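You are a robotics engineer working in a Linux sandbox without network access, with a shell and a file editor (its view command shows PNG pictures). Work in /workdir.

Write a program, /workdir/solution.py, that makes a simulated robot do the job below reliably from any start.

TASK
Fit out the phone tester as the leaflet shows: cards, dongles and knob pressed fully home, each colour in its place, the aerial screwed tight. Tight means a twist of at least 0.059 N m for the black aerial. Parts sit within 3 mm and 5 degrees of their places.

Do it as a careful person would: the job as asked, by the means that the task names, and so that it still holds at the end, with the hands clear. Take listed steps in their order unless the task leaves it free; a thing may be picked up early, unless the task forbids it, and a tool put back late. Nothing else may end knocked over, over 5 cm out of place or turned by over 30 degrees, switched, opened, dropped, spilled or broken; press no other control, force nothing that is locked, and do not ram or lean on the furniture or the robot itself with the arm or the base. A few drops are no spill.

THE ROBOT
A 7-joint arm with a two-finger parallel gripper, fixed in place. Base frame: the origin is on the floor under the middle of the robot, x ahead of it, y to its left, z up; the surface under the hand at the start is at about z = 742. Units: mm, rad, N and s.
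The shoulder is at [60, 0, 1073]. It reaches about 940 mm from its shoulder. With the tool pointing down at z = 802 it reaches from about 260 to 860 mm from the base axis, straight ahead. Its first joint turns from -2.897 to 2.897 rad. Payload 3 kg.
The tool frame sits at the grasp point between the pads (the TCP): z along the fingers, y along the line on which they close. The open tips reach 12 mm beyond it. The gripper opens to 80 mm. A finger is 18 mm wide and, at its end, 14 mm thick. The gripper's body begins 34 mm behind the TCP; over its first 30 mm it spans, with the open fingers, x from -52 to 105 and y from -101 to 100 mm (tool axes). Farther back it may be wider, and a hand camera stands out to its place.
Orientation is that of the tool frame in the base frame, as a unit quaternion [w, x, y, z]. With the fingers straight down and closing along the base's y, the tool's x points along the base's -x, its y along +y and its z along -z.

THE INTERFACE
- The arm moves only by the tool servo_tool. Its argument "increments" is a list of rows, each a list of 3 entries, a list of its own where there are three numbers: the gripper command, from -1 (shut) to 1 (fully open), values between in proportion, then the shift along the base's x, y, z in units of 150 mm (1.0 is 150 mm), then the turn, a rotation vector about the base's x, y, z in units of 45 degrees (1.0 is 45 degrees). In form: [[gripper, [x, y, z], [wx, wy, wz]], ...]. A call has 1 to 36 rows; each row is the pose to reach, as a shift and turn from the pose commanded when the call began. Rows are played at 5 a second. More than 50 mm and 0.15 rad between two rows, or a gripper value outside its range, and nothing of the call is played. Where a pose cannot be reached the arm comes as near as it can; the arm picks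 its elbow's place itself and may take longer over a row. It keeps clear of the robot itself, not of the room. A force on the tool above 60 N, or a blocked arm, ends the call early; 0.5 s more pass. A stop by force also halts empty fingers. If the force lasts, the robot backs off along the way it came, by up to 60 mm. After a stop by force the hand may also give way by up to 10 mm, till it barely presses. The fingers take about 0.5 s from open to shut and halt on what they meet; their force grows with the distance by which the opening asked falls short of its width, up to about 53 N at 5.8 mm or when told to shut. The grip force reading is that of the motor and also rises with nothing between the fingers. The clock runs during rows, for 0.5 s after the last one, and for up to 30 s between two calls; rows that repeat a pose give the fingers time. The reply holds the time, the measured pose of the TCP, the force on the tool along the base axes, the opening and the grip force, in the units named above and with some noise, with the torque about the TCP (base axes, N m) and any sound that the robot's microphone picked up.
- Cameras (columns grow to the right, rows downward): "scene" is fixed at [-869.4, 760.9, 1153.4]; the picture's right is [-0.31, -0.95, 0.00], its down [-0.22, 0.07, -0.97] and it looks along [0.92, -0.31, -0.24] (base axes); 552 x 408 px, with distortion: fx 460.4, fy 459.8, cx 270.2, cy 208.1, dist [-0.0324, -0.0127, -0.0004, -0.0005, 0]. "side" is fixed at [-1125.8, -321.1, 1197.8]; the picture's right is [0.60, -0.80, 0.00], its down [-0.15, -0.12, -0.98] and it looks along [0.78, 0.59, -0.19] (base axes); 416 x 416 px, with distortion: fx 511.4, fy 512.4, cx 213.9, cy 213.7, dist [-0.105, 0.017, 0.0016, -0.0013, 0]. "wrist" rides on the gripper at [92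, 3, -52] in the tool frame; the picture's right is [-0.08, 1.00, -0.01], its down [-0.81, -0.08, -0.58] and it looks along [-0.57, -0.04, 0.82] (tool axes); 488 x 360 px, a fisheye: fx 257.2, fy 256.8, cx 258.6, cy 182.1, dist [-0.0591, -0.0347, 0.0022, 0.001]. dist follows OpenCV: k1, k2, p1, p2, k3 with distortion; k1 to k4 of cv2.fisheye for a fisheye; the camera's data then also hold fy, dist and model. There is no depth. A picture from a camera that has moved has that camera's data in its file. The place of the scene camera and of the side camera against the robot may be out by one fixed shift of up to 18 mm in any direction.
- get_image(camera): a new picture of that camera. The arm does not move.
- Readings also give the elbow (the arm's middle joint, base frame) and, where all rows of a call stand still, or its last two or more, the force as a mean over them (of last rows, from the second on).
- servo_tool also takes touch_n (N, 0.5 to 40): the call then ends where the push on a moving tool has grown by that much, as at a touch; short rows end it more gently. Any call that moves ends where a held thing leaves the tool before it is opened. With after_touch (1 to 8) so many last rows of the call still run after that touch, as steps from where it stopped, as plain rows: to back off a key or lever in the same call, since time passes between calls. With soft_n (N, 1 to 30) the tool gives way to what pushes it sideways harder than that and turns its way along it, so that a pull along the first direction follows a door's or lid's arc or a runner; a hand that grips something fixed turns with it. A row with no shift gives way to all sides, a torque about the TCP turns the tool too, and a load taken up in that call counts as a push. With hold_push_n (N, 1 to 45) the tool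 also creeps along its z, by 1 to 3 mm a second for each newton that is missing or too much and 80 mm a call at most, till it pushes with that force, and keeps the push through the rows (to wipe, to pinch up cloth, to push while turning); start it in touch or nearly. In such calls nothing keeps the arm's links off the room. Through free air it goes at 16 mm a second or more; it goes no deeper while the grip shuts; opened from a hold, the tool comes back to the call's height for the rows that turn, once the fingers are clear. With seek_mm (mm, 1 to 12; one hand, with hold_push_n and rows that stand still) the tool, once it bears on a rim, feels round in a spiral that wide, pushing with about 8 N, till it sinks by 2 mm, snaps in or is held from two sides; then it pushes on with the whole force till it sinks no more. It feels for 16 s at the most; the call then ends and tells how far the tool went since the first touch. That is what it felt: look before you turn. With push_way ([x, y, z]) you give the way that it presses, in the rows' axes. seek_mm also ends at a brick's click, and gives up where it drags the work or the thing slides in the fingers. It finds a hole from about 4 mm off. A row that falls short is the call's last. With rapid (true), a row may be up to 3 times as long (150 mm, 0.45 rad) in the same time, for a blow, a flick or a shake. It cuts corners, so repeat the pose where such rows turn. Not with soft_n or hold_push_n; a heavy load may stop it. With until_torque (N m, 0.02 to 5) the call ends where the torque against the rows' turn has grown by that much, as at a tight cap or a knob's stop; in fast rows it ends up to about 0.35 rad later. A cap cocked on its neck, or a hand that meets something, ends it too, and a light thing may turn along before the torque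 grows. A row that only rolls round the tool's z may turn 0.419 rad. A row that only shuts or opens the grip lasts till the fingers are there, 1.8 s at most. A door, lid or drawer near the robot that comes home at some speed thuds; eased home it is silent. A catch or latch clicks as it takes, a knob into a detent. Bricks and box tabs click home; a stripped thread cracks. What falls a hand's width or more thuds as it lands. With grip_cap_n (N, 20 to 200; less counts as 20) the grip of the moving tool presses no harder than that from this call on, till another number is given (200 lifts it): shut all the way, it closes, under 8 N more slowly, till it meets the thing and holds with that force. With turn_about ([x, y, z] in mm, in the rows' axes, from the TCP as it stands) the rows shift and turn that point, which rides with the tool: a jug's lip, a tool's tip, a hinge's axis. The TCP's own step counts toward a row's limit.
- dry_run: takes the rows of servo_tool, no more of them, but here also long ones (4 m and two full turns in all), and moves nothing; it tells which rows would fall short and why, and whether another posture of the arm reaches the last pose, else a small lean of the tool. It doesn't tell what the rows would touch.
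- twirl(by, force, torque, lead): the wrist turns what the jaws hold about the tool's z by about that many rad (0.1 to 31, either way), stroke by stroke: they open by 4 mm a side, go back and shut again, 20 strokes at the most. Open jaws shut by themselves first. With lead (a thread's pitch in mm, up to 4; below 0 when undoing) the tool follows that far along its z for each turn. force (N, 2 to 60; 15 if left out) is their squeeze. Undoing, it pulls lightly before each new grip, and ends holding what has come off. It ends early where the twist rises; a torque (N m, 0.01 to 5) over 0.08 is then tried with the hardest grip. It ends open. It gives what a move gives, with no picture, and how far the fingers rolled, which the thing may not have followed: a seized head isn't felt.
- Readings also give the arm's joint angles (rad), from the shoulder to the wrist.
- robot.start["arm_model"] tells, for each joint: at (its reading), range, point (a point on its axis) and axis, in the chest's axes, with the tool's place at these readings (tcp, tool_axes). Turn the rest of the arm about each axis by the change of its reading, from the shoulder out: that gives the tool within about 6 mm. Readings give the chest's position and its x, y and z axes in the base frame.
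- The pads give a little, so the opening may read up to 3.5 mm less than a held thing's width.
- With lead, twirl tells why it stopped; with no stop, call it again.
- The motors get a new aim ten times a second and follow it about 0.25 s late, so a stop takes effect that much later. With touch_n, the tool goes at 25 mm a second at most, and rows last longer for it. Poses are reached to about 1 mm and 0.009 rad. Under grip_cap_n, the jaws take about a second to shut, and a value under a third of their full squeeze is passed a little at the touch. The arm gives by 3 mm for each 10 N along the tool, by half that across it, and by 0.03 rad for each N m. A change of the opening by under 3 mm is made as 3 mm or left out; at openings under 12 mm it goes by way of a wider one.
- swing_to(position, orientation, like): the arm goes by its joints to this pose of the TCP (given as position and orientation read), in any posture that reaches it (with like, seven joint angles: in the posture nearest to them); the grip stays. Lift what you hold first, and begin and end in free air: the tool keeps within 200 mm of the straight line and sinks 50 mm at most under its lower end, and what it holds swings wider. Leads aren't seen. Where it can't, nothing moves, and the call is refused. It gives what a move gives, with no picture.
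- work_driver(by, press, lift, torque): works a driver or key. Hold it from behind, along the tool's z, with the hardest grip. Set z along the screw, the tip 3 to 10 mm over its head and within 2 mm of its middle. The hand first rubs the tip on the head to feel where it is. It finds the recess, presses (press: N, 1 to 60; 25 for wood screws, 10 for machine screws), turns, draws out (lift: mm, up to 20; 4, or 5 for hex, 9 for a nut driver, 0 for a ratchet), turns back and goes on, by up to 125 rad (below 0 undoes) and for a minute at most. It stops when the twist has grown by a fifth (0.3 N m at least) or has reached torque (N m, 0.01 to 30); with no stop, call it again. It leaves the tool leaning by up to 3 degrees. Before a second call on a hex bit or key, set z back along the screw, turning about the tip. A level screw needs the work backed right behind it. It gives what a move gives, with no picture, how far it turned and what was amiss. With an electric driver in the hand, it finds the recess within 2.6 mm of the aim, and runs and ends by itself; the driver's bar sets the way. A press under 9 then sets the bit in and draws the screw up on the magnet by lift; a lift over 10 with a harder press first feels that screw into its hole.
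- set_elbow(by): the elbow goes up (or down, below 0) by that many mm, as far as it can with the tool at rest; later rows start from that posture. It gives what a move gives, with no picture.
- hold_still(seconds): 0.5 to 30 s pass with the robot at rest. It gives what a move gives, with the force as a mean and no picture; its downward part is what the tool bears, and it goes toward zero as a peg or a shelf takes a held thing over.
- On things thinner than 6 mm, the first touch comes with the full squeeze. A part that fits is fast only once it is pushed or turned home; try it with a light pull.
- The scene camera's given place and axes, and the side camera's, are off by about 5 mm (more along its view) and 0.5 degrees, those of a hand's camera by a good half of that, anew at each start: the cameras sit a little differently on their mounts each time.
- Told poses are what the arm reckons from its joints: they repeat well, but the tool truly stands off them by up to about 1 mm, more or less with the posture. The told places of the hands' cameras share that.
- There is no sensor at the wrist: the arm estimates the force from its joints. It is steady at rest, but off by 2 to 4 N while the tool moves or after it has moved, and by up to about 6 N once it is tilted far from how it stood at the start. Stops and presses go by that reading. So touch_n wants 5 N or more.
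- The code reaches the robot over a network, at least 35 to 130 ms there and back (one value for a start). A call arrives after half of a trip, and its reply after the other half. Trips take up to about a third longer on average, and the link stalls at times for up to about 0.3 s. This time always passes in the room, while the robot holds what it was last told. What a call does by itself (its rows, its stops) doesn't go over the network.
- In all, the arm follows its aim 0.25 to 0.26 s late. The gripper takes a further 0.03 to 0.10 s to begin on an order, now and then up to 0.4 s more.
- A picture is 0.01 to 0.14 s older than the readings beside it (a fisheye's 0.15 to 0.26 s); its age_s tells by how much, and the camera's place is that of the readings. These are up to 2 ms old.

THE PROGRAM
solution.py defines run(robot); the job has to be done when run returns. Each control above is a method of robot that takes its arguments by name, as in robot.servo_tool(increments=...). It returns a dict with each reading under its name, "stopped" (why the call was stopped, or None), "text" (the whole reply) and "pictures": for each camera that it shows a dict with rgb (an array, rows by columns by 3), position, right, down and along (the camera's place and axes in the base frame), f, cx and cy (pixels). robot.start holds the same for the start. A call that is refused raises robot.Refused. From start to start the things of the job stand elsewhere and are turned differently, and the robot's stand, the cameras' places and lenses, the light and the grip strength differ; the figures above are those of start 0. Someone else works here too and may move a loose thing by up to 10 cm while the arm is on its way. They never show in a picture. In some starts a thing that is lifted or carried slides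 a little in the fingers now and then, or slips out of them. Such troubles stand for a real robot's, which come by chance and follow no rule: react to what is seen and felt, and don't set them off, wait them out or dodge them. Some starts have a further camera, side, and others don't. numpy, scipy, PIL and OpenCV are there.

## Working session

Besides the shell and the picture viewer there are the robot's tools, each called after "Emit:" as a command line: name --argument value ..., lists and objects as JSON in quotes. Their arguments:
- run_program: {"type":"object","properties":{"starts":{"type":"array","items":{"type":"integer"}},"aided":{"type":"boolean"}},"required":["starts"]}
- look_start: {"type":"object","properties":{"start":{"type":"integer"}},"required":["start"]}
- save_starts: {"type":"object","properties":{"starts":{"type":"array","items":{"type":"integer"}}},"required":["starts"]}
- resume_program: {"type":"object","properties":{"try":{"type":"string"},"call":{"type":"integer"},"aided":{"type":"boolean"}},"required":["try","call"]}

Start 0 reads:
time_s: 0.0
position: [-160.8, 473.8, 999.7]
orientation: [0.0, 0.0, 1.0, 0.0]
ft_force: [0.0, 0.0, 0.0]
moment: [0.0, 0.0, 0.0]
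width: 80.1
finger_force: 0.1
joint angles: [1.986, 0.012, 0.021, 2.25, 0.0, 0.878, 2.007]
elbow: [24.2, 77.9, 1388.0]
chest position: [0.1, 0.2, 1072.9]
chest axes: [[1.0, -0.0002, 0.0], [0.0002, 1.0, 0.0], [0.0, 0.0, 1.0]]
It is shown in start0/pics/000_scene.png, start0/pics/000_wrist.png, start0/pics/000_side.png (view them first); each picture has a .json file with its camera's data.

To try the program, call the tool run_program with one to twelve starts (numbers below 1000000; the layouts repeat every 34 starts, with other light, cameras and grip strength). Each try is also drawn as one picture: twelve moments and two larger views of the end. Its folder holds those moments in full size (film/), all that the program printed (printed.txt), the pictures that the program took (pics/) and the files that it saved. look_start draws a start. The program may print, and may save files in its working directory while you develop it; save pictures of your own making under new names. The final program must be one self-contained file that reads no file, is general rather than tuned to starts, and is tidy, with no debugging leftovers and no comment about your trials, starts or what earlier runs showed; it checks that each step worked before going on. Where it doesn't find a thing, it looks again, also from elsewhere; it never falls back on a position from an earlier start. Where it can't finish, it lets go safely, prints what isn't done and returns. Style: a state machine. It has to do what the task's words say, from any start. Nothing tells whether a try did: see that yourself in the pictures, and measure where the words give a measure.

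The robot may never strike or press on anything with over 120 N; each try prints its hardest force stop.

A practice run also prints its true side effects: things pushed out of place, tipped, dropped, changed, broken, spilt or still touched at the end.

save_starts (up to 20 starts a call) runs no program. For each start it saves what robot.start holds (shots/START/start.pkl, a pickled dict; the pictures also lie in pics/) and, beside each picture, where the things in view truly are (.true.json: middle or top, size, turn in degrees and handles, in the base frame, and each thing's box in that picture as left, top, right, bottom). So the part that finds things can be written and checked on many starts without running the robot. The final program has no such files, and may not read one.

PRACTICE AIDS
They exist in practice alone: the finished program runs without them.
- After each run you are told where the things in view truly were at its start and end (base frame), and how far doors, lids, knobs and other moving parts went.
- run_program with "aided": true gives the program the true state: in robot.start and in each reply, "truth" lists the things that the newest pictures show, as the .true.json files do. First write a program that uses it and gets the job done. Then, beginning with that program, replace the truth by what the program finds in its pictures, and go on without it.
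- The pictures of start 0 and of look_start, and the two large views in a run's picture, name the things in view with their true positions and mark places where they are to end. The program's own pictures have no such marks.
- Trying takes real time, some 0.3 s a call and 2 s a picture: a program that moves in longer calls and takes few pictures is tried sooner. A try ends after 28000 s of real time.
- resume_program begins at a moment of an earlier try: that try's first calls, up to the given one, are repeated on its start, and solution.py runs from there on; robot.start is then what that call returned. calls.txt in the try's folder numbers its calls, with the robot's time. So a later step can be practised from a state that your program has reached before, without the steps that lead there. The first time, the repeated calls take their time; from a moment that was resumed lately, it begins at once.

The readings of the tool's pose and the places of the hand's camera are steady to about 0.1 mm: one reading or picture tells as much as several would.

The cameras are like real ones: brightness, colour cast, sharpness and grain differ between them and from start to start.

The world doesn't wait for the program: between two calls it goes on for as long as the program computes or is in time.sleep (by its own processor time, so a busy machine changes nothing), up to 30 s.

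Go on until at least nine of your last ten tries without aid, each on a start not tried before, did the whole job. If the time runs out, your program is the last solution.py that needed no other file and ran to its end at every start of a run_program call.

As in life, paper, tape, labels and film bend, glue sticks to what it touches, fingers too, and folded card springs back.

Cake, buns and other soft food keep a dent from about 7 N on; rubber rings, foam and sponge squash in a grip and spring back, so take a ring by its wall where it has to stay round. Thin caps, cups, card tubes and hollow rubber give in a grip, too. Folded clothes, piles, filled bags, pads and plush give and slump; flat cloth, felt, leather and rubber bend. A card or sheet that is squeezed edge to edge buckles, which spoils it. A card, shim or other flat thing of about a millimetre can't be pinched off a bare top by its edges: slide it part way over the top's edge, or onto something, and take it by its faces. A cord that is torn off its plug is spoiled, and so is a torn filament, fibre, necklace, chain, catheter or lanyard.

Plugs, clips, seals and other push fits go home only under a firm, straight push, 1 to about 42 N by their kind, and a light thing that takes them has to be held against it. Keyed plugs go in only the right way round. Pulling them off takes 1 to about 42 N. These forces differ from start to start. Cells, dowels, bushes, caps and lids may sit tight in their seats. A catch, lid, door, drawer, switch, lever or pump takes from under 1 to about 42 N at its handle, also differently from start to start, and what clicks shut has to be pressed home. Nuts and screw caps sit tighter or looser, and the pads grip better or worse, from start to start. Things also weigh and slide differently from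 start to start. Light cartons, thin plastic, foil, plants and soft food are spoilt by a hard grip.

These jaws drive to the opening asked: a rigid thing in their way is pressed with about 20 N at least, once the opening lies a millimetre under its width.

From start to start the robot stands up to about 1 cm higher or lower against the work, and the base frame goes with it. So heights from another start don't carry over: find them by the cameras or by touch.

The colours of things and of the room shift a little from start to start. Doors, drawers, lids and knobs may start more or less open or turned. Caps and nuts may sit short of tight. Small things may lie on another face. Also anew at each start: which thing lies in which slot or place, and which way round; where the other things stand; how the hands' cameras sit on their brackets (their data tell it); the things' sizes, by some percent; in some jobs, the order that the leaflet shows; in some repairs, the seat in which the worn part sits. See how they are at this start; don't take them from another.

```bash
cd /workdir; ls -laR . | head -50; cat start0/pics/*.json; nproc; free -g; python3 -c "import cv2,scipy,numpy;print(cv2.__version__,scipy.__version__,numpy.__version__)"
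```

```text
.:
total 16
drwxr-xr-x  4 agent agent 4096 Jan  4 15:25 .
drwxr-xr-x 22 root  root  4096 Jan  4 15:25 ..
drwxr-xr-x  2 agent agent 4096 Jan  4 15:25 pics
drwxr-xr-x  3 agent agent 4096 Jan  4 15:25 start0

./pics:
total 8
drwxr-xr-x 2 agent agent 4096 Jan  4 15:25 .
drwxr-xr-x 4 agent agent 4096 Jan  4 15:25 ..

./start0:
total 12
drwxr-xr-x 3 agent agent 4096 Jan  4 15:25 .
drwxr-xr-x 4 agent agent 4096 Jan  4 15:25 ..
drwxr-xr-x 2 agent agent 4096 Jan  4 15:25 pics

./start0/pics:
total 832
drwxr-xr-x 2 agent agent   4096 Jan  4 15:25 .
drwxr-xr-x 3 agent agent   4096 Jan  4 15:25 ..
-rw-r--r-- 1 agent agent    279 Jan  1  1970 000_scene.json
-rw-r--r-- 1 agent agent 278279 Jan  1  1970 000_scene.png
-rw-r--r-- 1 agent agent    276 Jan  1  1970 000_side.json
-rw-r--r-- 1 agent agent 279746 Jan  1  1970 000_side.png
-rw-r--r-- 1 agent agent    272 Jan  1  1970 000_wrist.json
-rw-r--r-- 1 agent agent 267857 Jan  1  1970 000_wrist.png
{"position": [-869.4, 760.9, 1153.4], "right": [-0.3141, -0.9494, 0.0], "down": [-0.2249, 0.0744, -0.9715], "along": [0.9224, -0.3051, -0.2369], "f": 460.4, "cx": 270.2, "cy": 208.1, "fy": 459.8, "dist": [-0.0324, -0.0127, -0.0004, -0.0005, 0], "model": "radial", "age_s": 0.041}{"position": [-1125.8, -321.1, 1197.8], "right": [0.6014, -0.7989, 0.0], "down": [-0.1531, -0.1153, -0.9815], "along": [0.7841, 0.5903, -0.1917], "f": 511.4, "cx": 213.9, "cy": 213.7, "fy": 512.4, "dist": [-0.105, 0.017, 0.0016, -0.0013, 0], "model": "radial", "age_s": 0.046}{"position": [-252.6, 477.7, 1051.1], "right": [0.0855, 0.9962, 0.012], "down": [0.8137, -0.0768, 0.5762], "along": [0.575, -0.0395, -0.8172], "f": 257.2, "cx": 258.6, "cy": 182.1, "fy": 256.8, "dist": [-0.0591, -0.0347, 0.0022, 0.001], "model": "fisheye", "age_s": 0.247}2
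               total        used        free      shared  buff/cache   available
Mem:               3           0           3           0           0           3
Swap:              0           0           0
4.12.0 1.16.1 2.3.5
```

View /workdir/start0/pics/000_scene.png

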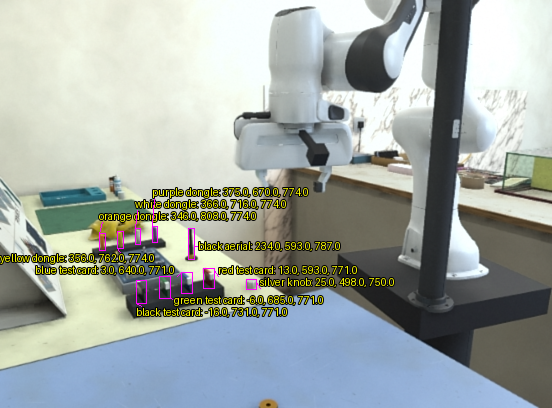

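View /workdir/start0/pics/000_wrist.png

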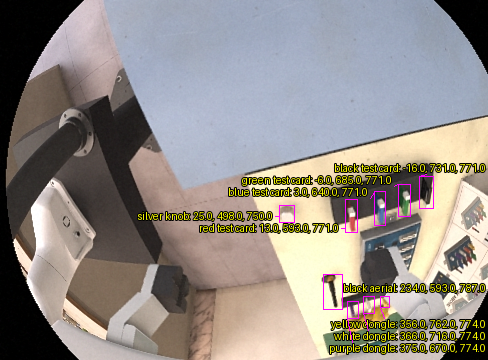

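View /workdir/start0/pics/000_side.png

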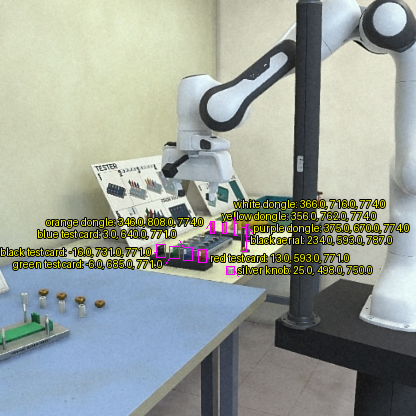

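Emit:
save_starts --starts '[0,1,2,3,4,5,6,7,8,9,10,11,12,13,14,15,16,17,18,19]'

```text
shots/0: start.pkl, pics/000_scene.true.json, pics/000_wrist.true.json, pics/000_side.true.json
shots/1: start.pkl, pics/000_scene.true.json, pics/000_wrist.true.json, pics/000_side.true.json
shots/2: start.pkl, pics/000_scene.true.json, pics/000_wrist.true.json, pics/000_side.true.json
shots/3: start.pkl, pics/000_scene.true.json, pics/000_wrist.true.json, pics/000_side.true.json
shots/4: start.pkl, pics/000_scene.true.json, pics/000_wrist.true.json, pics/000_side.true.json
shots/5: start.pkl, pics/000_scene.true.json, pics/000_wrist.true.json, pics/000_side.true.json
shots/6: start.pkl, pics/000_scene.true.json, pics/000_wrist.true.json, pics/000_side.true.json
shots/7: start.pkl, pics/000_scene.true.json, pics/000_wrist.true.json, pics/000_side.true.json
shots/8: start.pkl, pics/000_scene.true.json, pics/000_wrist.true.json, pics/000_side.true.json
shots/9: start.pkl, pics/000_scene.true.json, pics/000_wrist.true.json, pics/000_side.true.json
shots/10: start.pkl, pics/000_scene.true.json, pics/000_wrist.true.json, pics/000_side.true.json
shots/11: start.pkl, pics/000_scene.true.json, pics/000_wrist.true.json, pics/000_side.true.json
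shots/12: start.pkl, pics/000_scene.true.json, pics/000_wrist.true.json, pics/000_side.true.json
shots/13: start.pkl, pics/000_scene.true.json, pics/000_wrist.true.json, pics/000_side.true.json
shots/14: start.pkl, pics/000_scene.true.json, pics/000_wrist.true.json, pics/000_side.true.json
shots/15: start.pkl, pics/000_scene.true.json, pics/000_wrist.true.json, pics/000_side.true.json
shots/16: start.pkl, pics/000_scene.true.json, pics/000_wrist.true.json, pics/000_side.true.json
shots/17: start.pkl, pics/000_scene.true.json, pics/000_wrist.true.json, pics/000_side.true.json
shots/18: start.pkl, pics/000_scene.true.json, pics/000_wrist.true.json, pics/000_side.true.json
shots/19: start.pkl, pics/000_scene.true.json, pics/000_wrist.true.json, pics/000_side.true.json
```

```bash
cd /workdir; ls -R shots | head -30; cat shots/0/pics/*.true.json
```

```text
shots:
0
1
10
11
12
13
14
15
16
17
18
19
2
3
4
5
6
7
8
9

shots/0:
pics
start.pkl

shots/0/pics:
000_scene.json
000_scene.png
000_scene.true.json
{"time_s": 0.0, "things": [{"name": "green test card", "centre": [-6.0, 685.0, 771.0], "size": [7.0, 41.0, 50.0], "yaw": 102.0, "tilt": 1, "foot_top_z": [746.0, 796.0], "box": [159, 276, 170, 298]}, {"name": "red test card", "centre": [13.0, 593.0, 771.0], "size": [7.0, 41.0, 50.0], "yaw": 102.0, "tilt": 1, "foot_top_z": [746.0, 796.0], "box": [203, 268, 214, 288]}, {"name": "black test card", "centre": [-16.0, 731.0, 771.0], "size": [7.0, 41.0, 50.0], "yaw": -78.0, "tilt": 1, "foot_top_z": [746.0, 796.0], "box": [136, 280, 146, 303]}, {"name": "blue test card", "centre": [3.0, 640.0, 771.0], "size": [7.0, 41.0, 50.0], "yaw": 102.0, "tilt": 1, "foot_top_z": [746.0, 796.0], "box": [181, 272, 192, 293]}, {"name": "yellow dongle", "centre": [356.0, 762.0, 774.0], "size": [9.0, 18.0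, 51.0], "yaw": 102.0, "tilt": 0, "foot_top_z": [748.0, 799.0], "box": [117, 231, 123, 248]}, {"name": "orange dongle", "centre": [346.0, 808.0, 774.0], "size": [9.0, 18.0, 51.0], "yaw": -78.0, "tilt": 0, "foot_top_z": [748.0, 799.0], "box": [99, 233, 105, 250]}, {"name": "white dongle", "centre": [366.0, 716.0, 774.0], "size": [9.0, 18.0, 51.0], "yaw": 102.0, "tilt": 0, "foot_top_z": [748.0, 799.0], "box": [135, 228, 140, 244]}, {"name": "purple dongle", "centre": [375.0, 670.0, 774.0], "size": [9.0, 18.0, 51.0], "yaw": -78.0, "tilt": 0, "foot_top_z": [748.0, 799.0], "box": [152, 226, 157, 242]}, {"name": "black aerial", "centre": [234.0, 593.0, 787.0], "size": [14.0, 14.0, 80.0], "yaw": 3.0, "tilt": 0, "foot_top_z": [747.0, 826.0], "box": [188, 228, 194, 259]}, {"name": "silver knob", "centre": [25.0, 498.0, 750.0], "size": [22.0, 22.0, 16.0], "yaw": -90.0, "tilt": 0, "foot_top_z": [742.0, 758.0], "box": [246, 279, 256, 289]}]}{"time_s": 0.0, "things": [{"name": "green test card", "centre": [-6.0, 685.0, 771.0], "size": [7.0, 41.0, 50.0], "yaw": 102.0, "tilt": 1, "foot_top_z": [746.0, 796.0], "box": [169, 246, 179, 258]}, {"name": "red test card", "centre": [13.0, 593.0, 771.0], "size": [7.0, 41.0, 50.0], "yaw": 102.0, "tilt": 1, "foot_top_z": [746.0, 796.0], "box": [198, 249, 206, 262]}, {"name": "black test card", "centre": [-16.0, 731.0, 771.0], "size": [7.0, 41.0, 50.0], "yaw": -78.0, "tilt": 1, "foot_top_z": [746.0, 796.0], "box": [156, 244, 165, 257]}, {"name": "blue test card", "centre": [3.0, 640.0, 771.0], "size": [7.0, 41.0, 50.0], "yaw": 102.0, "tilt": 1, "foot_top_z": [746.0, 796.0], "box": [183, 247, 192, 260]}, {"name": "yellow dongle", "centre": [356.0, 762.0, 774.0], "size": [9.0, 18.0, 51.0], "yaw": 102.0, "tilt": 0, "foot_top_z": [748.0, 799.0], "box":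 [222, 222, 226, 233]}, {"name": "orange dongle", "centre": [346.0, 808.0, 774.0], "size": [9.0, 18.0, 51.0], "yaw": -78.0, "tilt": 0, "foot_top_z": [748.0, 799.0], "box": [210, 221, 214, 233]}, {"name": "white dongle", "centre": [366.0, 716.0, 774.0], "size": [9.0, 18.0, 51.0], "yaw": 102.0, "tilt": 0, "foot_top_z": [748.0, 799.0], "box": [234, 223, 237, 235]}, {"name": "purple dongle", "centre": [375.0, 670.0, 774.0], "size": [9.0, 18.0, 51.0], "yaw": -78.0, "tilt": 0, "foot_top_z": [748.0, 799.0], "box": [246, 224, 249, 236]}, {"name": "black aerial", "centre": [234.0, 593.0, 787.0], "size": [14.0, 14.0, 80.0], "yaw": 3.0, "tilt": 0, "foot_top_z": [747.0, 826.0], "box": [241, 227, 246, 251]}, {"name": "silver knob", "centre": [25.0, 498.0, 750.0], "size": [22.0, 22.0, 16.0], "yaw": -90.0, "tilt": 0, "foot_top_z": [742.0, 758.0], "box": [226, 266, 234, 274]}]}{"time_s": 0.0, "things": [{"name": "green test card", "centre": [-6.0, 685.0, 771.0], "size": [7.0, 41.0, 50.0], "yaw": 102.0, "tilt": 1, "foot_top_z": [746.0, 796.0], "box": [398, 184, 410, 216]}, {"name": "red test card", "centre": [13.0, 593.0, 771.0], "size": [7.0, 41.0, 50.0], "yaw": 102.0, "tilt": 1, "foot_top_z": [746.0, 796.0], "box": [345, 199, 357, 232]}, {"name": "black test card", "centre": [-16.0, 731.0, 771.0], "size": [7.0, 41.0, 50.0], "yaw": -78.0, "tilt": 1, "foot_top_z": [746.0, 796.0], "box": [419, 176, 433, 208]}, {"name": "blue test card", "centre": [3.0, 640.0, 771.0], "size": [7.0, 41.0, 50.0], "yaw": 102.0, "tilt": 1, "foot_top_z": [746.0, 796.0], "box": [374, 191, 385, 225]}, {"name": "yellow dongle", "centre": [356.0, 762.0, 774.0], "size": [9.0, 18.0, 51.0], "yaw": 102.0, "tilt": 0, "foot_top_z": [748.0, 799.0], "box": [380, 296, 389, 307]}, {"name": "orange dongle", "centre": [346.0,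 808.0, 774.0], "size": [9.0, 18.0, 51.0], "yaw": -78.0, "tilt": 0, "foot_top_z": [748.0, 799.0]}, {"name": "white dongle", "centre": [366.0, 716.0, 774.0], "size": [9.0, 18.0, 51.0], "yaw": 102.0, "tilt": 0, "foot_top_z": [748.0, 799.0], "box": [363, 296, 374, 313]}, {"name": "purple dongle", "centre": [375.0, 670.0, 774.0], "size": [9.0, 18.0, 51.0], "yaw": -78.0, "tilt": 0, "foot_top_z": [748.0, 799.0], "box": [347, 301, 358, 318]}, {"name": "black aerial", "centre": [234.0, 593.0, 787.0], "size": [14.0, 14.0, 80.0], "yaw": 3.0, "tilt": 0, "foot_top_z": [747.0, 826.0], "box": [323, 274, 342, 309]}, {"name": "silver knob", "centre": [25.0, 498.0, 750.0], "size": [22.0, 22.0, 16.0], "yaw": -90.0, "tilt": 0, "foot_top_z": [742.0, 758.0], "box": [279, 205, 294, 222]}]}
```

Emit:
save_starts --starts '[20,21,22,23,24,25,26,27,28,29,30,31,32,33,34,35,68]'

```text
shots/20: start.pkl, pics/000_scene.true.json, pics/000_wrist.true.json, pics/000_side.true.json
shots/21: start.pkl, pics/000_scene.true.json, pics/000_wrist.true.json, pics/000_side.true.json
shots/22: start.pkl, pics/000_scene.true.json, pics/000_wrist.true.json, pics/000_side.true.json
shots/23: start.pkl, pics/000_scene.true.json, pics/000_wrist.true.json, pics/000_side.true.json
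shots/24: start.pkl, pics/000_scene.true.json, pics/000_wrist.true.json, pics/000_side.true.json
shots/25: start.pkl, pics/000_scene.true.json, pics/000_wrist.true.json, pics/000_side.true.json
shots/26: start.pkl, pics/000_scene.true.json, pics/000_wrist.true.json, pics/000_side.true.json
shots/27: start.pkl, pics/000_scene.true.json, pics/000_wrist.true.json, pics/000_side.true.json
shots/28: start.pkl, pics/000_scene.true.json, pics/000_wrist.true.json, pics/000_side.true.json
shots/29: start.pkl, pics/000_scene.true.json, pics/000_wrist.true.json, pics/000_side.true.json
shots/30: start.pkl, pics/000_scene.true.json, pics/000_wrist.true.json, pics/000_side.true.json
shots/31: start.pkl, pics/000_scene.true.json, pics/000_wrist.true.json, pics/000_side.true.json
shots/32: start.pkl, pics/000_scene.true.json, pics/000_wrist.true.json, pics/000_side.true.json
shots/33: start.pkl, pics/000_scene.true.json, pics/000_wrist.true.json, pics/000_side.true.json
shots/34: start.pkl, pics/000_scene.true.json, pics/000_wrist.true.json, pics/000_side.true.json
shots/35: start.pkl, pics/000_scene.true.json, pics/000_wrist.true.json, pics/000_side.true.json
shots/68: start.pkl, pics/000_scene.true.json, pics/000_wrist.true.json, pics/000_side.true.json
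```

```bash
cd /workdir; cat > summ.py <<'E'
import pickle,json,glob,os,sys
for s in sorted(int(x) for x in os.listdir('shots')):
    st=pickle.load(open(f'shots/{s}/start.pkl','rb'))
    th={}
    for f in glob.glob(f'shots/{s}/pics/*.true.json'):
        for t in json.load(open(f))['things']: th[t['name']]=t
    print(s,st['position'],st['orientation'],{k:v['rgb'].shape[:2] for k,v in st['pictures'].items()}, st['pictures']['wrist']['f'])
    if len(sys.argv)>1 and str(s) in sys.argv[1:]:
      for n,t in th.items(): print('    ',n,t['centre'],t['size'],t['yaw'],t['tilt'],t['foot_top_z'])
E
python3 summ.py 1 2 3 4 34; python3 -c "
import pickle
s=pickle.load(open('shots/0/start.pkl','rb'))
for k,v in s.items():
    if k!='pictures': print(k,v)
print({k:v for k,v in s['pictures']['wrist'].items() if k!='rgb'})
"
```

```text
0 [-160.8, 473.8, 999.7] [0.0, 0.0, 1.0, 0.0] {'scene': (408, 552), 'wrist': (360, 488), 'side': (416, 416)} 257.2
1 [412.6, 160.8, 1085.0] [-0.001, 0.002, 1.0, 0.0] {'scene': (408, 552), 'wrist': (360, 488), 'side': (416, 416)} 256.5
     green test card [296.0, 708.0, 763.0] [7.0, 42.0, 51.0] -104.0 1 [737.0, 789.0]
     red test card [262.0, 568.0, 763.0] [7.0, 42.0, 51.0] 76.0 1 [737.0, 789.0]
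     black test card [284.0, 661.0, 763.0] [7.0, 42.0, 51.0] 76.0 1 [737.0, 789.0]
     blue test card [273.0, 615.0, 763.0] [7.0, 42.0, 51.0] 76.0 1 [737.0, 789.0]
     yellow dongle [655.0, 621.0, 766.0] [9.0, 19.0, 52.0] -104.0 0 [740.0, 792.0]
     orange dongle [644.0, 575.0, 766.0] [9.0, 19.0, 52.0] 76.0 0 [740.0, 792.0]
     white dongle [622.0, 481.0, 766.0] [9.0, 19.0, 52.0] 76.0 0 [740.0, 792.0]
     purple dongle [633.0, 528.0, 766.0] [9.0, 19.0, 52.0] -104.0 0 [740.0, 792.0]
     black aerial [463.0, 476.0, 779.0] [15.0, 15.0, 82.0] 2.0 0 [739.0, 820.0]
     silver knob [594.0, 396.0, 742.0] [23.0, 23.0, 17.0] -43.0 0 [733.0, 750.0]
2 [161.8, 500.3, 993.7] [0.0, 0.0, 1.0, -0.001] {'scene': (408, 552), 'wrist': (360, 488), 'side': (416, 416)} 276.8
     green test card [469.0, 408.0, 765.0] [7.0, 38.0, 47.0] 52.0 1 [741.0, 788.0]
     red test card [524.0, 477.0, 765.0] [7.0, 38.0, 47.0] 52.0 1 [741.0, 788.0]
     black test card [551.0, 512.0, 765.0] [7.0, 38.0, 47.0] -128.0 1 [741.0, 788.0]
     blue test card [497.0, 443.0, 765.0] [7.0, 38.0, 47.0] 52.0 1 [741.0, 788.0]
     yellow dongle [842.0, 282.0, 768.0] [9.0, 17.0, 47.0] -128.0 0 [744.0, 791.0]
     orange dongle [814.0, 248.0, 768.0] [9.0, 17.0, 47.0] 52.0 0 [744.0, 791.0]
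     white dongle [760.0, 179.0, 768.0] [9.0, 17.0, 47.0] 52.0 0 [744.0, 791.0]
     purple dongle [787.0, 213.0, 768.0] [9.0, 17.0, 47.0] -128.0 0 [744.0, 791.0]
     black aerial [613.0, 236.0, 780.0] [13.0, 13.0, 75.0] -35.0 0 [742.0, 817.0]
     silver knob [644.0, 480.0, 745.0] [21.0, 21.0, 15.0] -33.0 0 [738.0, 753.0]
     press base [103.0, 863.0, 766.0] [195.0, 114.0, 56.0] -25.0 0 [738.0, 794.0]
3 [49.8, 429.3, 1038.5] [0.0, 0.0, 1.0, 0.0] {'scene': (408, 552), 'wrist': (360, 488), 'side': (416, 416)} 252.0
     green test card [109.0, 578.0, 764.0] [7.0, 38.0, 46.0] 92.0 1 [741.0, 787.0]
     red test card [110.0, 535.0, 764.0] [7.0, 38.0, 46.0] -88.0 1 [741.0, 787.0]
     black test card [108.0, 621.0, 764.0] [7.0, 38.0, 46.0] -88.0 1 [741.0, 787.0]
     blue test card [112.0, 491.0, 764.0] [7.0, 38.0, 46.0] -88.0 1 [741.0, 787.0]
     yellow dongle [477.0, 632.0, 766.0] [8.0, 17.0, 46.0] 92.0 0 [743.0, 790.0]
     purple dongle [480.0, 546.0, 766.0] [8.0, 17.0, 46.0] 92.0 0 [743.0, 790.0]
     white dongle [481.0, 503.0, 766.0] [8.0, 17.0, 46.0] 92.0 0 [743.0, 790.0]
     orange dongle [479.0, 589.0, 766.0] [8.0, 17.0, 46.0] 92.0 0 [743.0, 790.0]
     black aerial [338.0, 443.0, 778.0] [13.0, 13.0, 73.0] 2.0 0 [742.0, 815.0]
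     silver knob [543.0, 479.0, 745.0] [21.0, 21.0, 15.0] 60.0 0 [737.0, 752.0]
4 [191.4, 398.2, 1086.7] [0.001, -0.001, 1.0, 0.0] {'scene': (408, 552), 'wrist': (360, 488), 'side': (416, 416)} 275.7
     green test card [428.0, 643.0, 766.0] [7.0, 39.0, 48.0] -144.0 1 [742.0, 790.0]
     red test card [319.0, 562.0, 766.0] [7.0, 39.0, 48.0] 36.0 1 [742.0, 790.0]
     black test card [355.0, 589.0, 766.0] [7.0, 39.0, 48.0] -144.0 1 [742.0, 790.0]
     blue test card [391.0, 615.0, 766.0] [7.0, 39.0, 48.0] -144.0 1 [742.0, 790.0]
     yellow dongle [611.0, 318.0, 768.0] [9.0, 18.0, 49.0] 36.0 0 [744.0, 793.0]
     orange dongle [575.0, 291.0, 768.0] [9.0, 18.0, 49.0] 36.0 0 [744.0, 793.0]
     white dongle [538.0, 264.0, 768.0] [9.0, 18.0, 49.0] 36.0 0 [744.0, 793.0]
     purple dongle [647.0, 345.0, 768.0] [9.0, 18.0, 49.0] 36.0 0 [744.0, 793.0]
     black aerial [410.0, 350.0, 781.0] [14.0, 14.0, 77.0] -54.0 0 [743.0, 819.0]
     silver knob [523.0, 570.0, 746.0] [22.0, 22.0, 16.0] 47.0 0 [738.0, 754.0]
5 [525.6, 107.2, 987.7] [0.0, 0.0, 1.0, 0.0] {'scene': (408, 552), 'wrist': (360, 488), 'side': (416, 416)} 265.8
6 [17.7, 401.8, 1065.2] [0.001, 0.0, 1.0, 0.0] {'scene': (408, 552), 'wrist': (360, 488), 'side': (416, 416)} 259.3
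7 [-18.4, 429.4, 1075.3] [0.0, 0.0, 1.0, 0.001] {'scene': (408, 552), 'wrist': (360, 488), 'side': (416, 416)} 273.1
8 [113.5, 522.8, 1010.6] [0.0, -0.001, 1.0, 0.001] {'scene': (408, 552), 'wrist': (360, 488), 'side': (416, 416)} 246.6
9 [161.4, 515.9, 999.7] [0.0, 0.0, 1.0, 0.0] {'scene': (408, 552), 'wrist': (360, 488), 'side': (416, 416)} 263.0
10 [429.0, 226.5, 1018.7] [0.0, 0.001, 1.0, 0.0] {'scene': (408, 552), 'wrist': (360, 488), 'side': (416, 416)} 243.3
11 [480.8, -209.2, 1029.5] [0.0, 0.0, 1.0, 0.0] {'scene': (408, 552), 'wrist': (360, 488), 'side': (416, 416)} 266.1
12 [406.8, 24.8, 1053.7] [0.0, 0.0, 1.0, 0.0] {'scene': (408, 552), 'wrist': (360, 488), 'side': (416, 416)} 262.3
13 [86.0, 510.6, 1013.6] [0.0, 0.0, 1.0, 0.001] {'scene': (408, 552), 'wrist': (360, 488), 'side': (416, 416)} 247.5
14 [257.3, 409.7, 1056.1] [0.0, 0.0, 1.0, 0.0] {'scene': (408, 552), 'wrist': (360, 488), 'side': (416, 416)} 272.4
15 [308.4, 433.5, 993.3] [0.0, 0.0, 1.0, 0.0] {'scene': (408, 552), 'wrist': (360, 488), 'side': (416, 416)} 266.7
16 [489.1, 257.5, 1046.9] [-0.001, 0.002, 1.0, 0.0] {'scene': (408, 552), 'wrist': (360, 488), 'side': (416, 416)} 261.0
17 [435.0, 213.7, 1043.8] [-0.001, -0.001, 1.0, 0.0] {'scene': (408, 552), 'wrist': (360, 488), 'side': (416, 416)} 249.0
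18 [-140.2, 428.0, 1049.0] [0.0, 0.0, 1.0, 0.0] {'scene': (408, 552), 'wrist': (360, 488), 'side': (416, 416)} 257.8
19 [114.2, 498.6, 1048.3] [0.0, 0.001, 1.0, 0.0] {'scene': (408, 552), 'wrist': (360, 488), 'side': (416, 416)} 272.2
20 [-16.7, 485.7, 1028.8] [0.0, 0.0, 1.0, 0.0] {'scene': (408, 552), 'wrist': (360, 488), 'side': (416, 416)} 251.0
21 [299.7, -424.3, 1015.5] [0.0, -0.001, 1.0, 0.0] {'scene': (408, 552), 'wrist': (360, 488), 'side': (416, 416)} 243.4
22 [54.9, 403.3, 1002.7] [0.0, 0.0, 1.0, 0.0] {'scene': (408, 552), 'wrist': (360, 488), 'side': (416, 416)} 241.5
23 [391.8, 399.9, 1002.8] [0.0, 0.0, 1.0, 0.0] {'scene': (408, 552), 'wrist': (360, 488), 'side': (416, 416)} 248.3
24 [-165.6, 455.9, 1095.8] [0.0, 0.001, 1.0, 0.0] {'scene': (408, 552), 'wrist': (360, 488), 'side': (416, 416)} 271.9
25 [17.7, 493.3, 992.1] [0.0, 0.0, 1.0, 0.0] {'scene': (408, 552), 'wrist': (360, 488), 'side': (416, 416)} 259.1
26 [214.5, 516.8, 998.8] [0.0, -0.001, 1.0, 0.0] {'scene': (408, 552), 'wrist': (360, 488), 'side': (416, 416)} 241.0
27 [328.6, 420.1, 1005.2] [0.0, 0.0, 1.0, 0.0] {'scene': (408, 552), 'wrist': (360, 488), 'side': (416, 416)} 243.2
28 [232.6, 383.5, 1066.7] [0.0, 0.0, 1.0, -0.001] {'scene': (408, 552), 'wrist': (360, 488), 'side': (416, 416)} 256.9
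29 [-21.7, 423.5, 985.2] [0.0, 0.0, 1.0, 0.0] {'scene': (408, 552), 'wrist': (360, 488), 'side': (416, 416)} 242.1
30 [-13.2, 454.1, 1097.4] [0.0, 0.0, 1.0, -0.001] {'scene': (408, 552), 'wrist': (360, 488), 'side': (416, 416)} 263.6
31 [403.4, 78.4, 1097.9] [0.001, 0.0, 1.0, 0.0] {'scene': (408, 552), 'wrist': (360, 488), 'side': (416, 416)} 240.8
32 [338.4, 445.6, 1066.8] [0.0, 0.0, 1.0, 0.0] {'scene': (408, 552), 'wrist': (360, 488), 'side': (416, 416)} 250.2
33 [390.8, 257.3, 995.5] [0.0, 0.001, 1.0, 0.0] {'scene': (408, 552), 'wrist': (360, 488), 'side': (416, 416)} 248.4
34 [-168.3, 366.9, 1102.1] [0.0, 0.001, 1.0, 0.0] {'scene': (408, 552), 'wrist': (360, 488), 'side': (416, 416)} 262.3
     green test card [-6.0, 685.0, 771.0] [7.0, 41.0, 50.0] 102.0 1 [746.0, 796.0]
     red test card [13.0, 593.0, 771.0] [7.0, 41.0, 50.0] 102.0 1 [746.0, 796.0]
     black test card [-16.0, 731.0, 771.0] [7.0, 41.0, 50.0] -78.0 1 [746.0, 796.0]
     blue test card [3.0, 640.0, 771.0] [7.0, 41.0, 50.0] 102.0 1 [746.0, 796.0]
     yellow dongle [356.0, 762.0, 774.0] [9.0, 18.0, 51.0] 102.0 0 [748.0, 799.0]
     orange dongle [346.0, 808.0, 774.0] [9.0, 18.0, 51.0] -78.0 0 [748.0, 799.0]
     white dongle [366.0, 716.0, 774.0] [9.0, 18.0, 51.0] 102.0 0 [748.0, 799.0]
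     black aerial [234.0, 593.0, 787.0] [14.0, 14.0, 80.0] 3.0 0 [747.0, 826.0]
     silver knob [25.0, 498.0, 750.0] [22.0, 22.0, 16.0] -90.0 0 [742.0, 758.0]
35 [433.6, 98.4, 1072.9] [-0.001, -0.002, 1.0, 0.0] {'scene': (408, 552), 'wrist': (360, 488), 'side': (416, 416)} 249.2
68 [192.9, 440.4, 1041.4] [0.0, 0.001, 1.0, 0.0] {'scene': (408, 552), 'wrist': (360, 488), 'side': (416, 416)} 253.0
stopped None
text time_s: 0.0
position: [-160.8, 473.8, 999.7]
orientation: [0.0, 0.0, 1.0, 0.0]
ft_force: [0.0, 0.0, 0.0]
moment: [0.0, 0.0, 0.0]
width: 80.1
finger_force: 0.1
joint angles: [1.986, 0.012, 0.021, 2.25, 0.0, 0.878, 2.007]
elbow: [24.2, 77.9, 1388.0]
chest position: [0.1, 0.2, 1072.9]
chest axes: [[1.0, -0.0002, 0.0], [0.0002, 1.0, 0.0], [0.0, 0.0, 1.0]]
time_s 0.0
position [-160.8, 473.8, 999.7]
orientation [0.0, 0.0, 1.0, 0.0]
ft_force [0.0, 0.0, 0.0]
moment [0.0, 0.0, 0.0]
width 80.1
finger_force 0.1
joint angles [1.986, 0.012, 0.021, 2.25, 0.0, 0.878, 2.007]
elbow [24.2, 77.9, 1388.0]
chest position [0.1, 0.2, 1072.9]
chest axes [[1.0, -0.0002, 0.0], [0.0002, 1.0, 0.0], [0.0, 0.0, 1.0]]
arm_model {'at': [1.98566, 0.01187, 0.02129, 2.25043, -0.00017, 0.87877, 2.00748], 'range': [[-2.86234, 2.86234], [-1.72788, 1.72788], [-2.86234, 2.86234], [0.10472, 3.03687], [-2.86234, 2.86234], [-0.57596, 3.12414], [-3.64774, 2.07694]], 'point': [[60.0, 0.0, 0.0], [60.0, 0.0, 0.0], [58.5, 3.5, 316.0], [23.6, 78.2, 315.0], [-123.6, 394.0, 133.6], [-123.6, 394.0, 133.6], [-160.8, 473.8, 26.7]], 'axis': [[0.0, 0.0, 1.0], [-0.9151, -0.4031, 0.0], [-0.0048, 0.0109, 0.9999], [-0.9064, -0.4225, 0.0003], [-0.3256, 0.698, -0.6378], [-0.9063, -0.4226, 0.0001], [-0.0003, 0.0004, -1.0]], 'slides': [False, False, False, False, False, False, False], 'tcp': [-160.9, 473.8, -73.3], 'tool_axes':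 [[-1.0, 0.0004, 0.0003], [0.0004, 1.0, 0.0004], [-0.0003, 0.0004, -1.0]]}
{'position': array([-252.6,  477.7, 1051.1]), 'right': array([0.0855, 0.9962, 0.012 ]), 'down': array([ 0.8137, -0.0768,  0.5762]), 'along': array([ 0.575 , -0.0395, -0.8172]), 'f': 257.2, 'cx': 258.6, 'cy': 182.1, 'fy': 256.8, 'dist': array([-0.0591, -0.0347,  0.0022,  0.001 ]), 'model': 'fisheye', 'age_s': 0.247}
```

```bash
cd /workdir; mkdir -p v; cat > mont.py <<'E'
import pickle,cv2,numpy as np,sys
def sheet(ids,cam,out,cols=4):
    ims=[]
    for s in ids:
        im=pickle.load(open(f'shots/{s}/start.pkl','rb'))['pictures'][cam]['rgb'][:,:,::-1].copy()
        cv2.putText(im,str(s),(5,25),0,0.9,(0,0,255),2); ims.append(im)
    while len(ims)%cols: ims.append(ims[0]*0)
    cv2.imwrite(out,np.vstack([np.hstack(ims[i:i+cols]) for i in range(0,len(ims),cols)]))
sheet(range(0,16),'wrist','v/w0.png')
sheet(range(16,32),'wrist','v/w1.png')
sheet(range(0,12),'scene','v/s0.png',3)
E
python3 mont.py
cat > summ2.py <<'E'
import pickle,json,glob,os,sys,numpy as np
for s in sorted(int(x) for x in os.listdir('shots')):
    st=pickle.load(open(f'shots/{s}/start.pkl','rb'))
    th={}
    for f in glob.glob(f'shots/{s}/pics/*.true.json'):
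        for t in json.load(open(f))['things']: th[t['name']]=t
    c=np.array([t['centre'] for n,t in th.items() if 'card' in n]); d=np.array([t['centre'] for n,t in th.items() if 'dongle' in n])
    cm,dm=c.mean(0),d.mean(0)
    yaw=[t['yaw'] for n,t in th.items() if 'card' in n][0]
    v=np.array([np.cos(np.radians(yaw)),np.sin(np.radians(yaw))]); m=(cm+dm)[:2]/2
    if v@(m-[60,0])<0: v=-v
    u=np.array([v[1],-v[0]])
    L=lambda p:(int((np.array(p)[:2]-m)@u),int((np.array(p)[:2]-m)@v))
    r=[int(np.hypot(t['centre'][0]-60,t['centre'][1])) for n,t in th.items() if any(k in n for k in('card','dongle','aerial','knob'))]
    print(s,len(c),len(d),m.round(),'vyaw',int(np.degrees(np.arctan2(v[1],v[0]))),'C',L(cm),'D',L(dm),'A',L(th['black aerial']['centre']) if 'black aerial' in th else None,'K',(L(th['silver knob']['centre']),th['silver knob']['foot_top_z'],th['silver knob']['tilt']) if 'silver knob' in th else None,'hand',L(st['position']),'sh',L([60,0]),'r',min(r),max(r),[t['size'][2] for n,t in th.items() if 'aer' in n],[n for n in th if not any(k in n for k in('test card','dongle','black aerial','silver knob'))])
E
python3 summ2.py
```

```text
0 4 4 [180. 701.] vyaw 102 C (-185, 0) D (185, 0) A (30, -116) K ((-193, -166), [742.0, 758.0], 0) hand (-380, -151) sh (-262, -660) r 499 857 [80.0] []
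1 4 4 [459. 595.] vyaw 76 C (-185, -1) D (185, 1) A (32, -114) K ((179, -159), [733.0, 750.0], 0) hand (60, -432) sh (-242, -673) r 602 860 [82.0] []
2 4 4 [656. 345.] vyaw 52 C (-185, 0) D (185, 0) A (33, -112) K ((-92, 99), [738.0, 753.0], 0) hand (-484, -181) sh (-256, -638) r 577 831 [75.0] ['press base']
3 4 4 [294. 562.] vyaw 92 C (-184, 0) D (184, 0) A (39, -120) K ((245, -91), [737.0, 752.0], 0) hand (-249, -123) sh (-253, -553) r 493 757 [73.0] []
4 4 4 [483. 453.] vyaw 36 C (-184, -1) D (184, 1) A (40, -119) K ((-70, 100), [738.0, 754.0], 0) hand (-126, -268) sh (118, -608) r 494 740 [77.0] []
5 4 4 [415. 488.] vyaw 78 C (-185, 0) D (185, 0) A (40, -120) K ((-22, -145), [731.0, 747.0], 0) hand (187, -349) sh (-245, -550) r 462 755 [80.0] []
6 4 4 [210. 677.] vyaw 93 C (-185, 1) D (185, -1) A (36, -111) K ((161, -117), [745.0, 762.0], 0) hand (-206, -265) sh (-185, -668) r 599 825 [80.0] []
7 4 4 [370. 624.] vyaw 94 C (-184, 0) D (184, 0) A (40, -120) K ((249, 46), [746.0, 761.0], 0) hand (-400, -167) sh (-352, -601) r 559 883 [76.0] []
8 4 4 [269. 645.] vyaw 101 C (-185, 1) D (185, -1) A (47, -124) K ((153, -158), [740.0, 757.0], 0) hand (-175, -90) sh (-328, -593) r 542 838 [80.0] ['tester leaflet']
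9 4 4 [340. 626.] vyaw 92 C (-185, -1) D (185, 1) A (40, -119) K ((57, 132), [744.0, 760.0], 0) hand (-182, -104) sh (-301, -616) r 557 841 [78.0] []
10 4 4 [592. 382.] vyaw 56 C (-184, 0) D (184, 0) A (48, -117) K ((152, 97), [746.0, 762.0], 0) hand (-48, -220) sh (-227, -614) r 548 807 [76.0] []
11 4 4 [ 609. -276.] vyaw 9 C (-185, 0) D (185, 0) A (47, -125) K ((-130, -149), [736.0, 752.0], 0) hand (-86, -116) sh (-359, -499) r 417 785 [76.0] []
12 4 4 [ 648. -234.] vyaw 14 C (-184, 0) D (184, 0) A (39, -120) K ((145, 72), [734.0, 750.0], 0) hand (-312, -165) sh (-378, -507) r 478 806 [79.0] []
13 4 4 [195. 558.] vyaw 36 C (-184, -1) D (184, 1) A (40, -119) K ((-132, -170), [741.0, 757.0], 0) hand (-25, -116) sh (372, -437) r 413 752 [78.0] []
14 4 4 [464. 551.] vyaw 81 C (-185, -1) D (185, 1) A (31, -115) K ((-167, 116), [743.0, 760.0], 0) hand (-182, -172) sh (-313, -607) r 551 842 [80.0] []
15 4 4 [279. 636.] vyaw 98 C (-185, 0) D (185, 0) A (32, -124) K ((169, -142), [731.0, 747.0], 0) hand (0, -204) sh (-305, -599) r 546 826 [74.0] []
16 4 4 [594. 378.] vyaw 53 C (-185, 0) D (185, 0) A (39, -120) K ((22, -158), [737.0, 753.0], 0) hand (-10, -159) sh (-198, -623) r 514 790 [76.0] []
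17 4 4 [248. 584.] vyaw 92 C (-185, 1) D (185, -1) A (31, -123) K ((176, -136), [742.0, 757.0], 0) hand (173, -376) sh (-208, -576) r 512 751 [74.0] []
18 4 4 [292. 659.] vyaw 95 C (-185, 1) D (185, -1) A (38, -120) K ((100, -139), [750.0, 766.0], 0) hand (-450, -192) sh (-288, -635) r 575 849 [81.0] []
19 4 4 [232. 604.] vyaw 95 C (-185, 1) D (185, -1) A (38, -120) K ((-198, 171), [747.0, 763.0], 0) hand (-126, -94) sh (-223, -586) r 521 770 [77.0] ['tester leaflet']
20 4 4 [268. 574.] vyaw 91 C (-184, 0) D (184, 0) A (39, -119) K ((66, -175), [738.0, 754.0], 0) hand (-286, -83) sh (-218, -570) r 487 756 [78.0] []
21 4 4 [ 649. -247.] vyaw 13 C (-185, 0) D (185, 0) A (40, -119) K ((229, 5), [730.0, 745.0], 0) hand (94, -379) sh (-373, -517) r 490 807 [73.0] []
22 4 4 [462. 561.] vyaw 77 C (-185, 0) D (185, 0) A (39, -119) K ((-16, -122), [734.0, 752.0], 0) hand (-361, -245) sh (-265, -636) r 568 841 [84.0] []
23 4 4 [645. 440.] vyaw 59 C (-184, -1) D (184, 1) A (40, -119) K ((83, -59), [734.0, 750.0], 0) hand (-195, -164) sh (-274, -678) r 613 878 [79.0] []
24 4 4 [238. 600.] vyaw 94 C (-184, 1) D (184, -1) A (35, -129) K ((44, -72), [742.0, 758.0], 0) hand (-412, -115) sh (-219, -586) r 517 771 [81.0] []
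25 4 4 [317. 556.] vyaw 90 C (-185, 1) D (185, -1) A (38, -120) K ((126, -80), [742.0, 758.0], 0) hand (-299, -62) sh (-257, -556) r 494 765 [78.0] []
26 4 4 [439. 483.] vyaw 77 C (-185, 0) D (185, 0) A (39, -119) K ((7, -83), [743.0, 758.0], 0) hand (-226, -17) sh (-260, -556) r 497 763 [73.0] ['tester leaflet']
27 4 4 [262. 648.] vyaw 101 C (-185, 0) D (185, 0) A (39, -120) K ((90, -61), [744.0, 760.0], 0) hand (21, -236) sh (-321, -597) r 545 838 [80.0] []
28 4 4 [211. 627.] vyaw 96 C (-184, 0) D (184, 0) A (41, -129) K ((135, 109), [745.0, 760.0], 0) hand (-3, -244) sh (-215, -607) r 542 798 [75.0] []
29 4 4 [316. 657.] vyaw 90 C (-185, -1) D (185, 1) A (40, -120) K ((-68, -108), [733.0, 748.0], 0) hand (-337, -233) sh (-256, -657) r 580 849 [77.0] []
30 4 4 [212. 534.] vyaw 51 C (-184, 0) D (184, 0) A (39, -120) K ((300, -70), [740.0, 757.0], 0) hand (-124, -204) sh (218, -510) r 429 709 [82.0] []
31 4 4 [704. 320.] vyaw 52 C (-185, 1) D (185, -1) A (38, -120) K ((-253, -106), [738.0, 754.0], 0) hand (-88, -374) sh (-310, -648) r 544 871 [79.0] []
32 4 4 [480. 496.] vyaw 77 C (-184, 1) D (184, -1) A (29, -120) K ((-71, -133), [734.0, 750.0], 0) hand (-126, -80) sh (-297, -577) r 498 804 [77.0] []
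33 4 4 [404. 590.] vyaw 89 C (-184, 0) D (184, 0) A (40, -119) K ((-68, -99), [740.0, 755.0], 0) hand (-7, -333) sh (-333, -596) r 550 841 [75.0] []
34 4 3 [177. 712.] vyaw 102 C (-185, -11) D (185, 11) A (30, -128) K ((-193, -177), [742.0, 758.0], 0) hand (-409, -265) sh (-262, -672) r 499 857 [80.0] []
35 4 4 [459. 595.] vyaw 76 C (-185, -1) D (185, 1) A (40, -120) K ((179, -159), [733.0, 750.0], 0) hand (95, -487) sh (-242, -673) r 602 860 [82.0] []
68 4 4 [180. 701.] vyaw 102 C (-185, 0) D (185, 0) A (30, -116) K ((-193, -166), [742.0, 758.0], 0) hand (-41, -257) sh (-262, -660) r 499 857 [80.0] []
```

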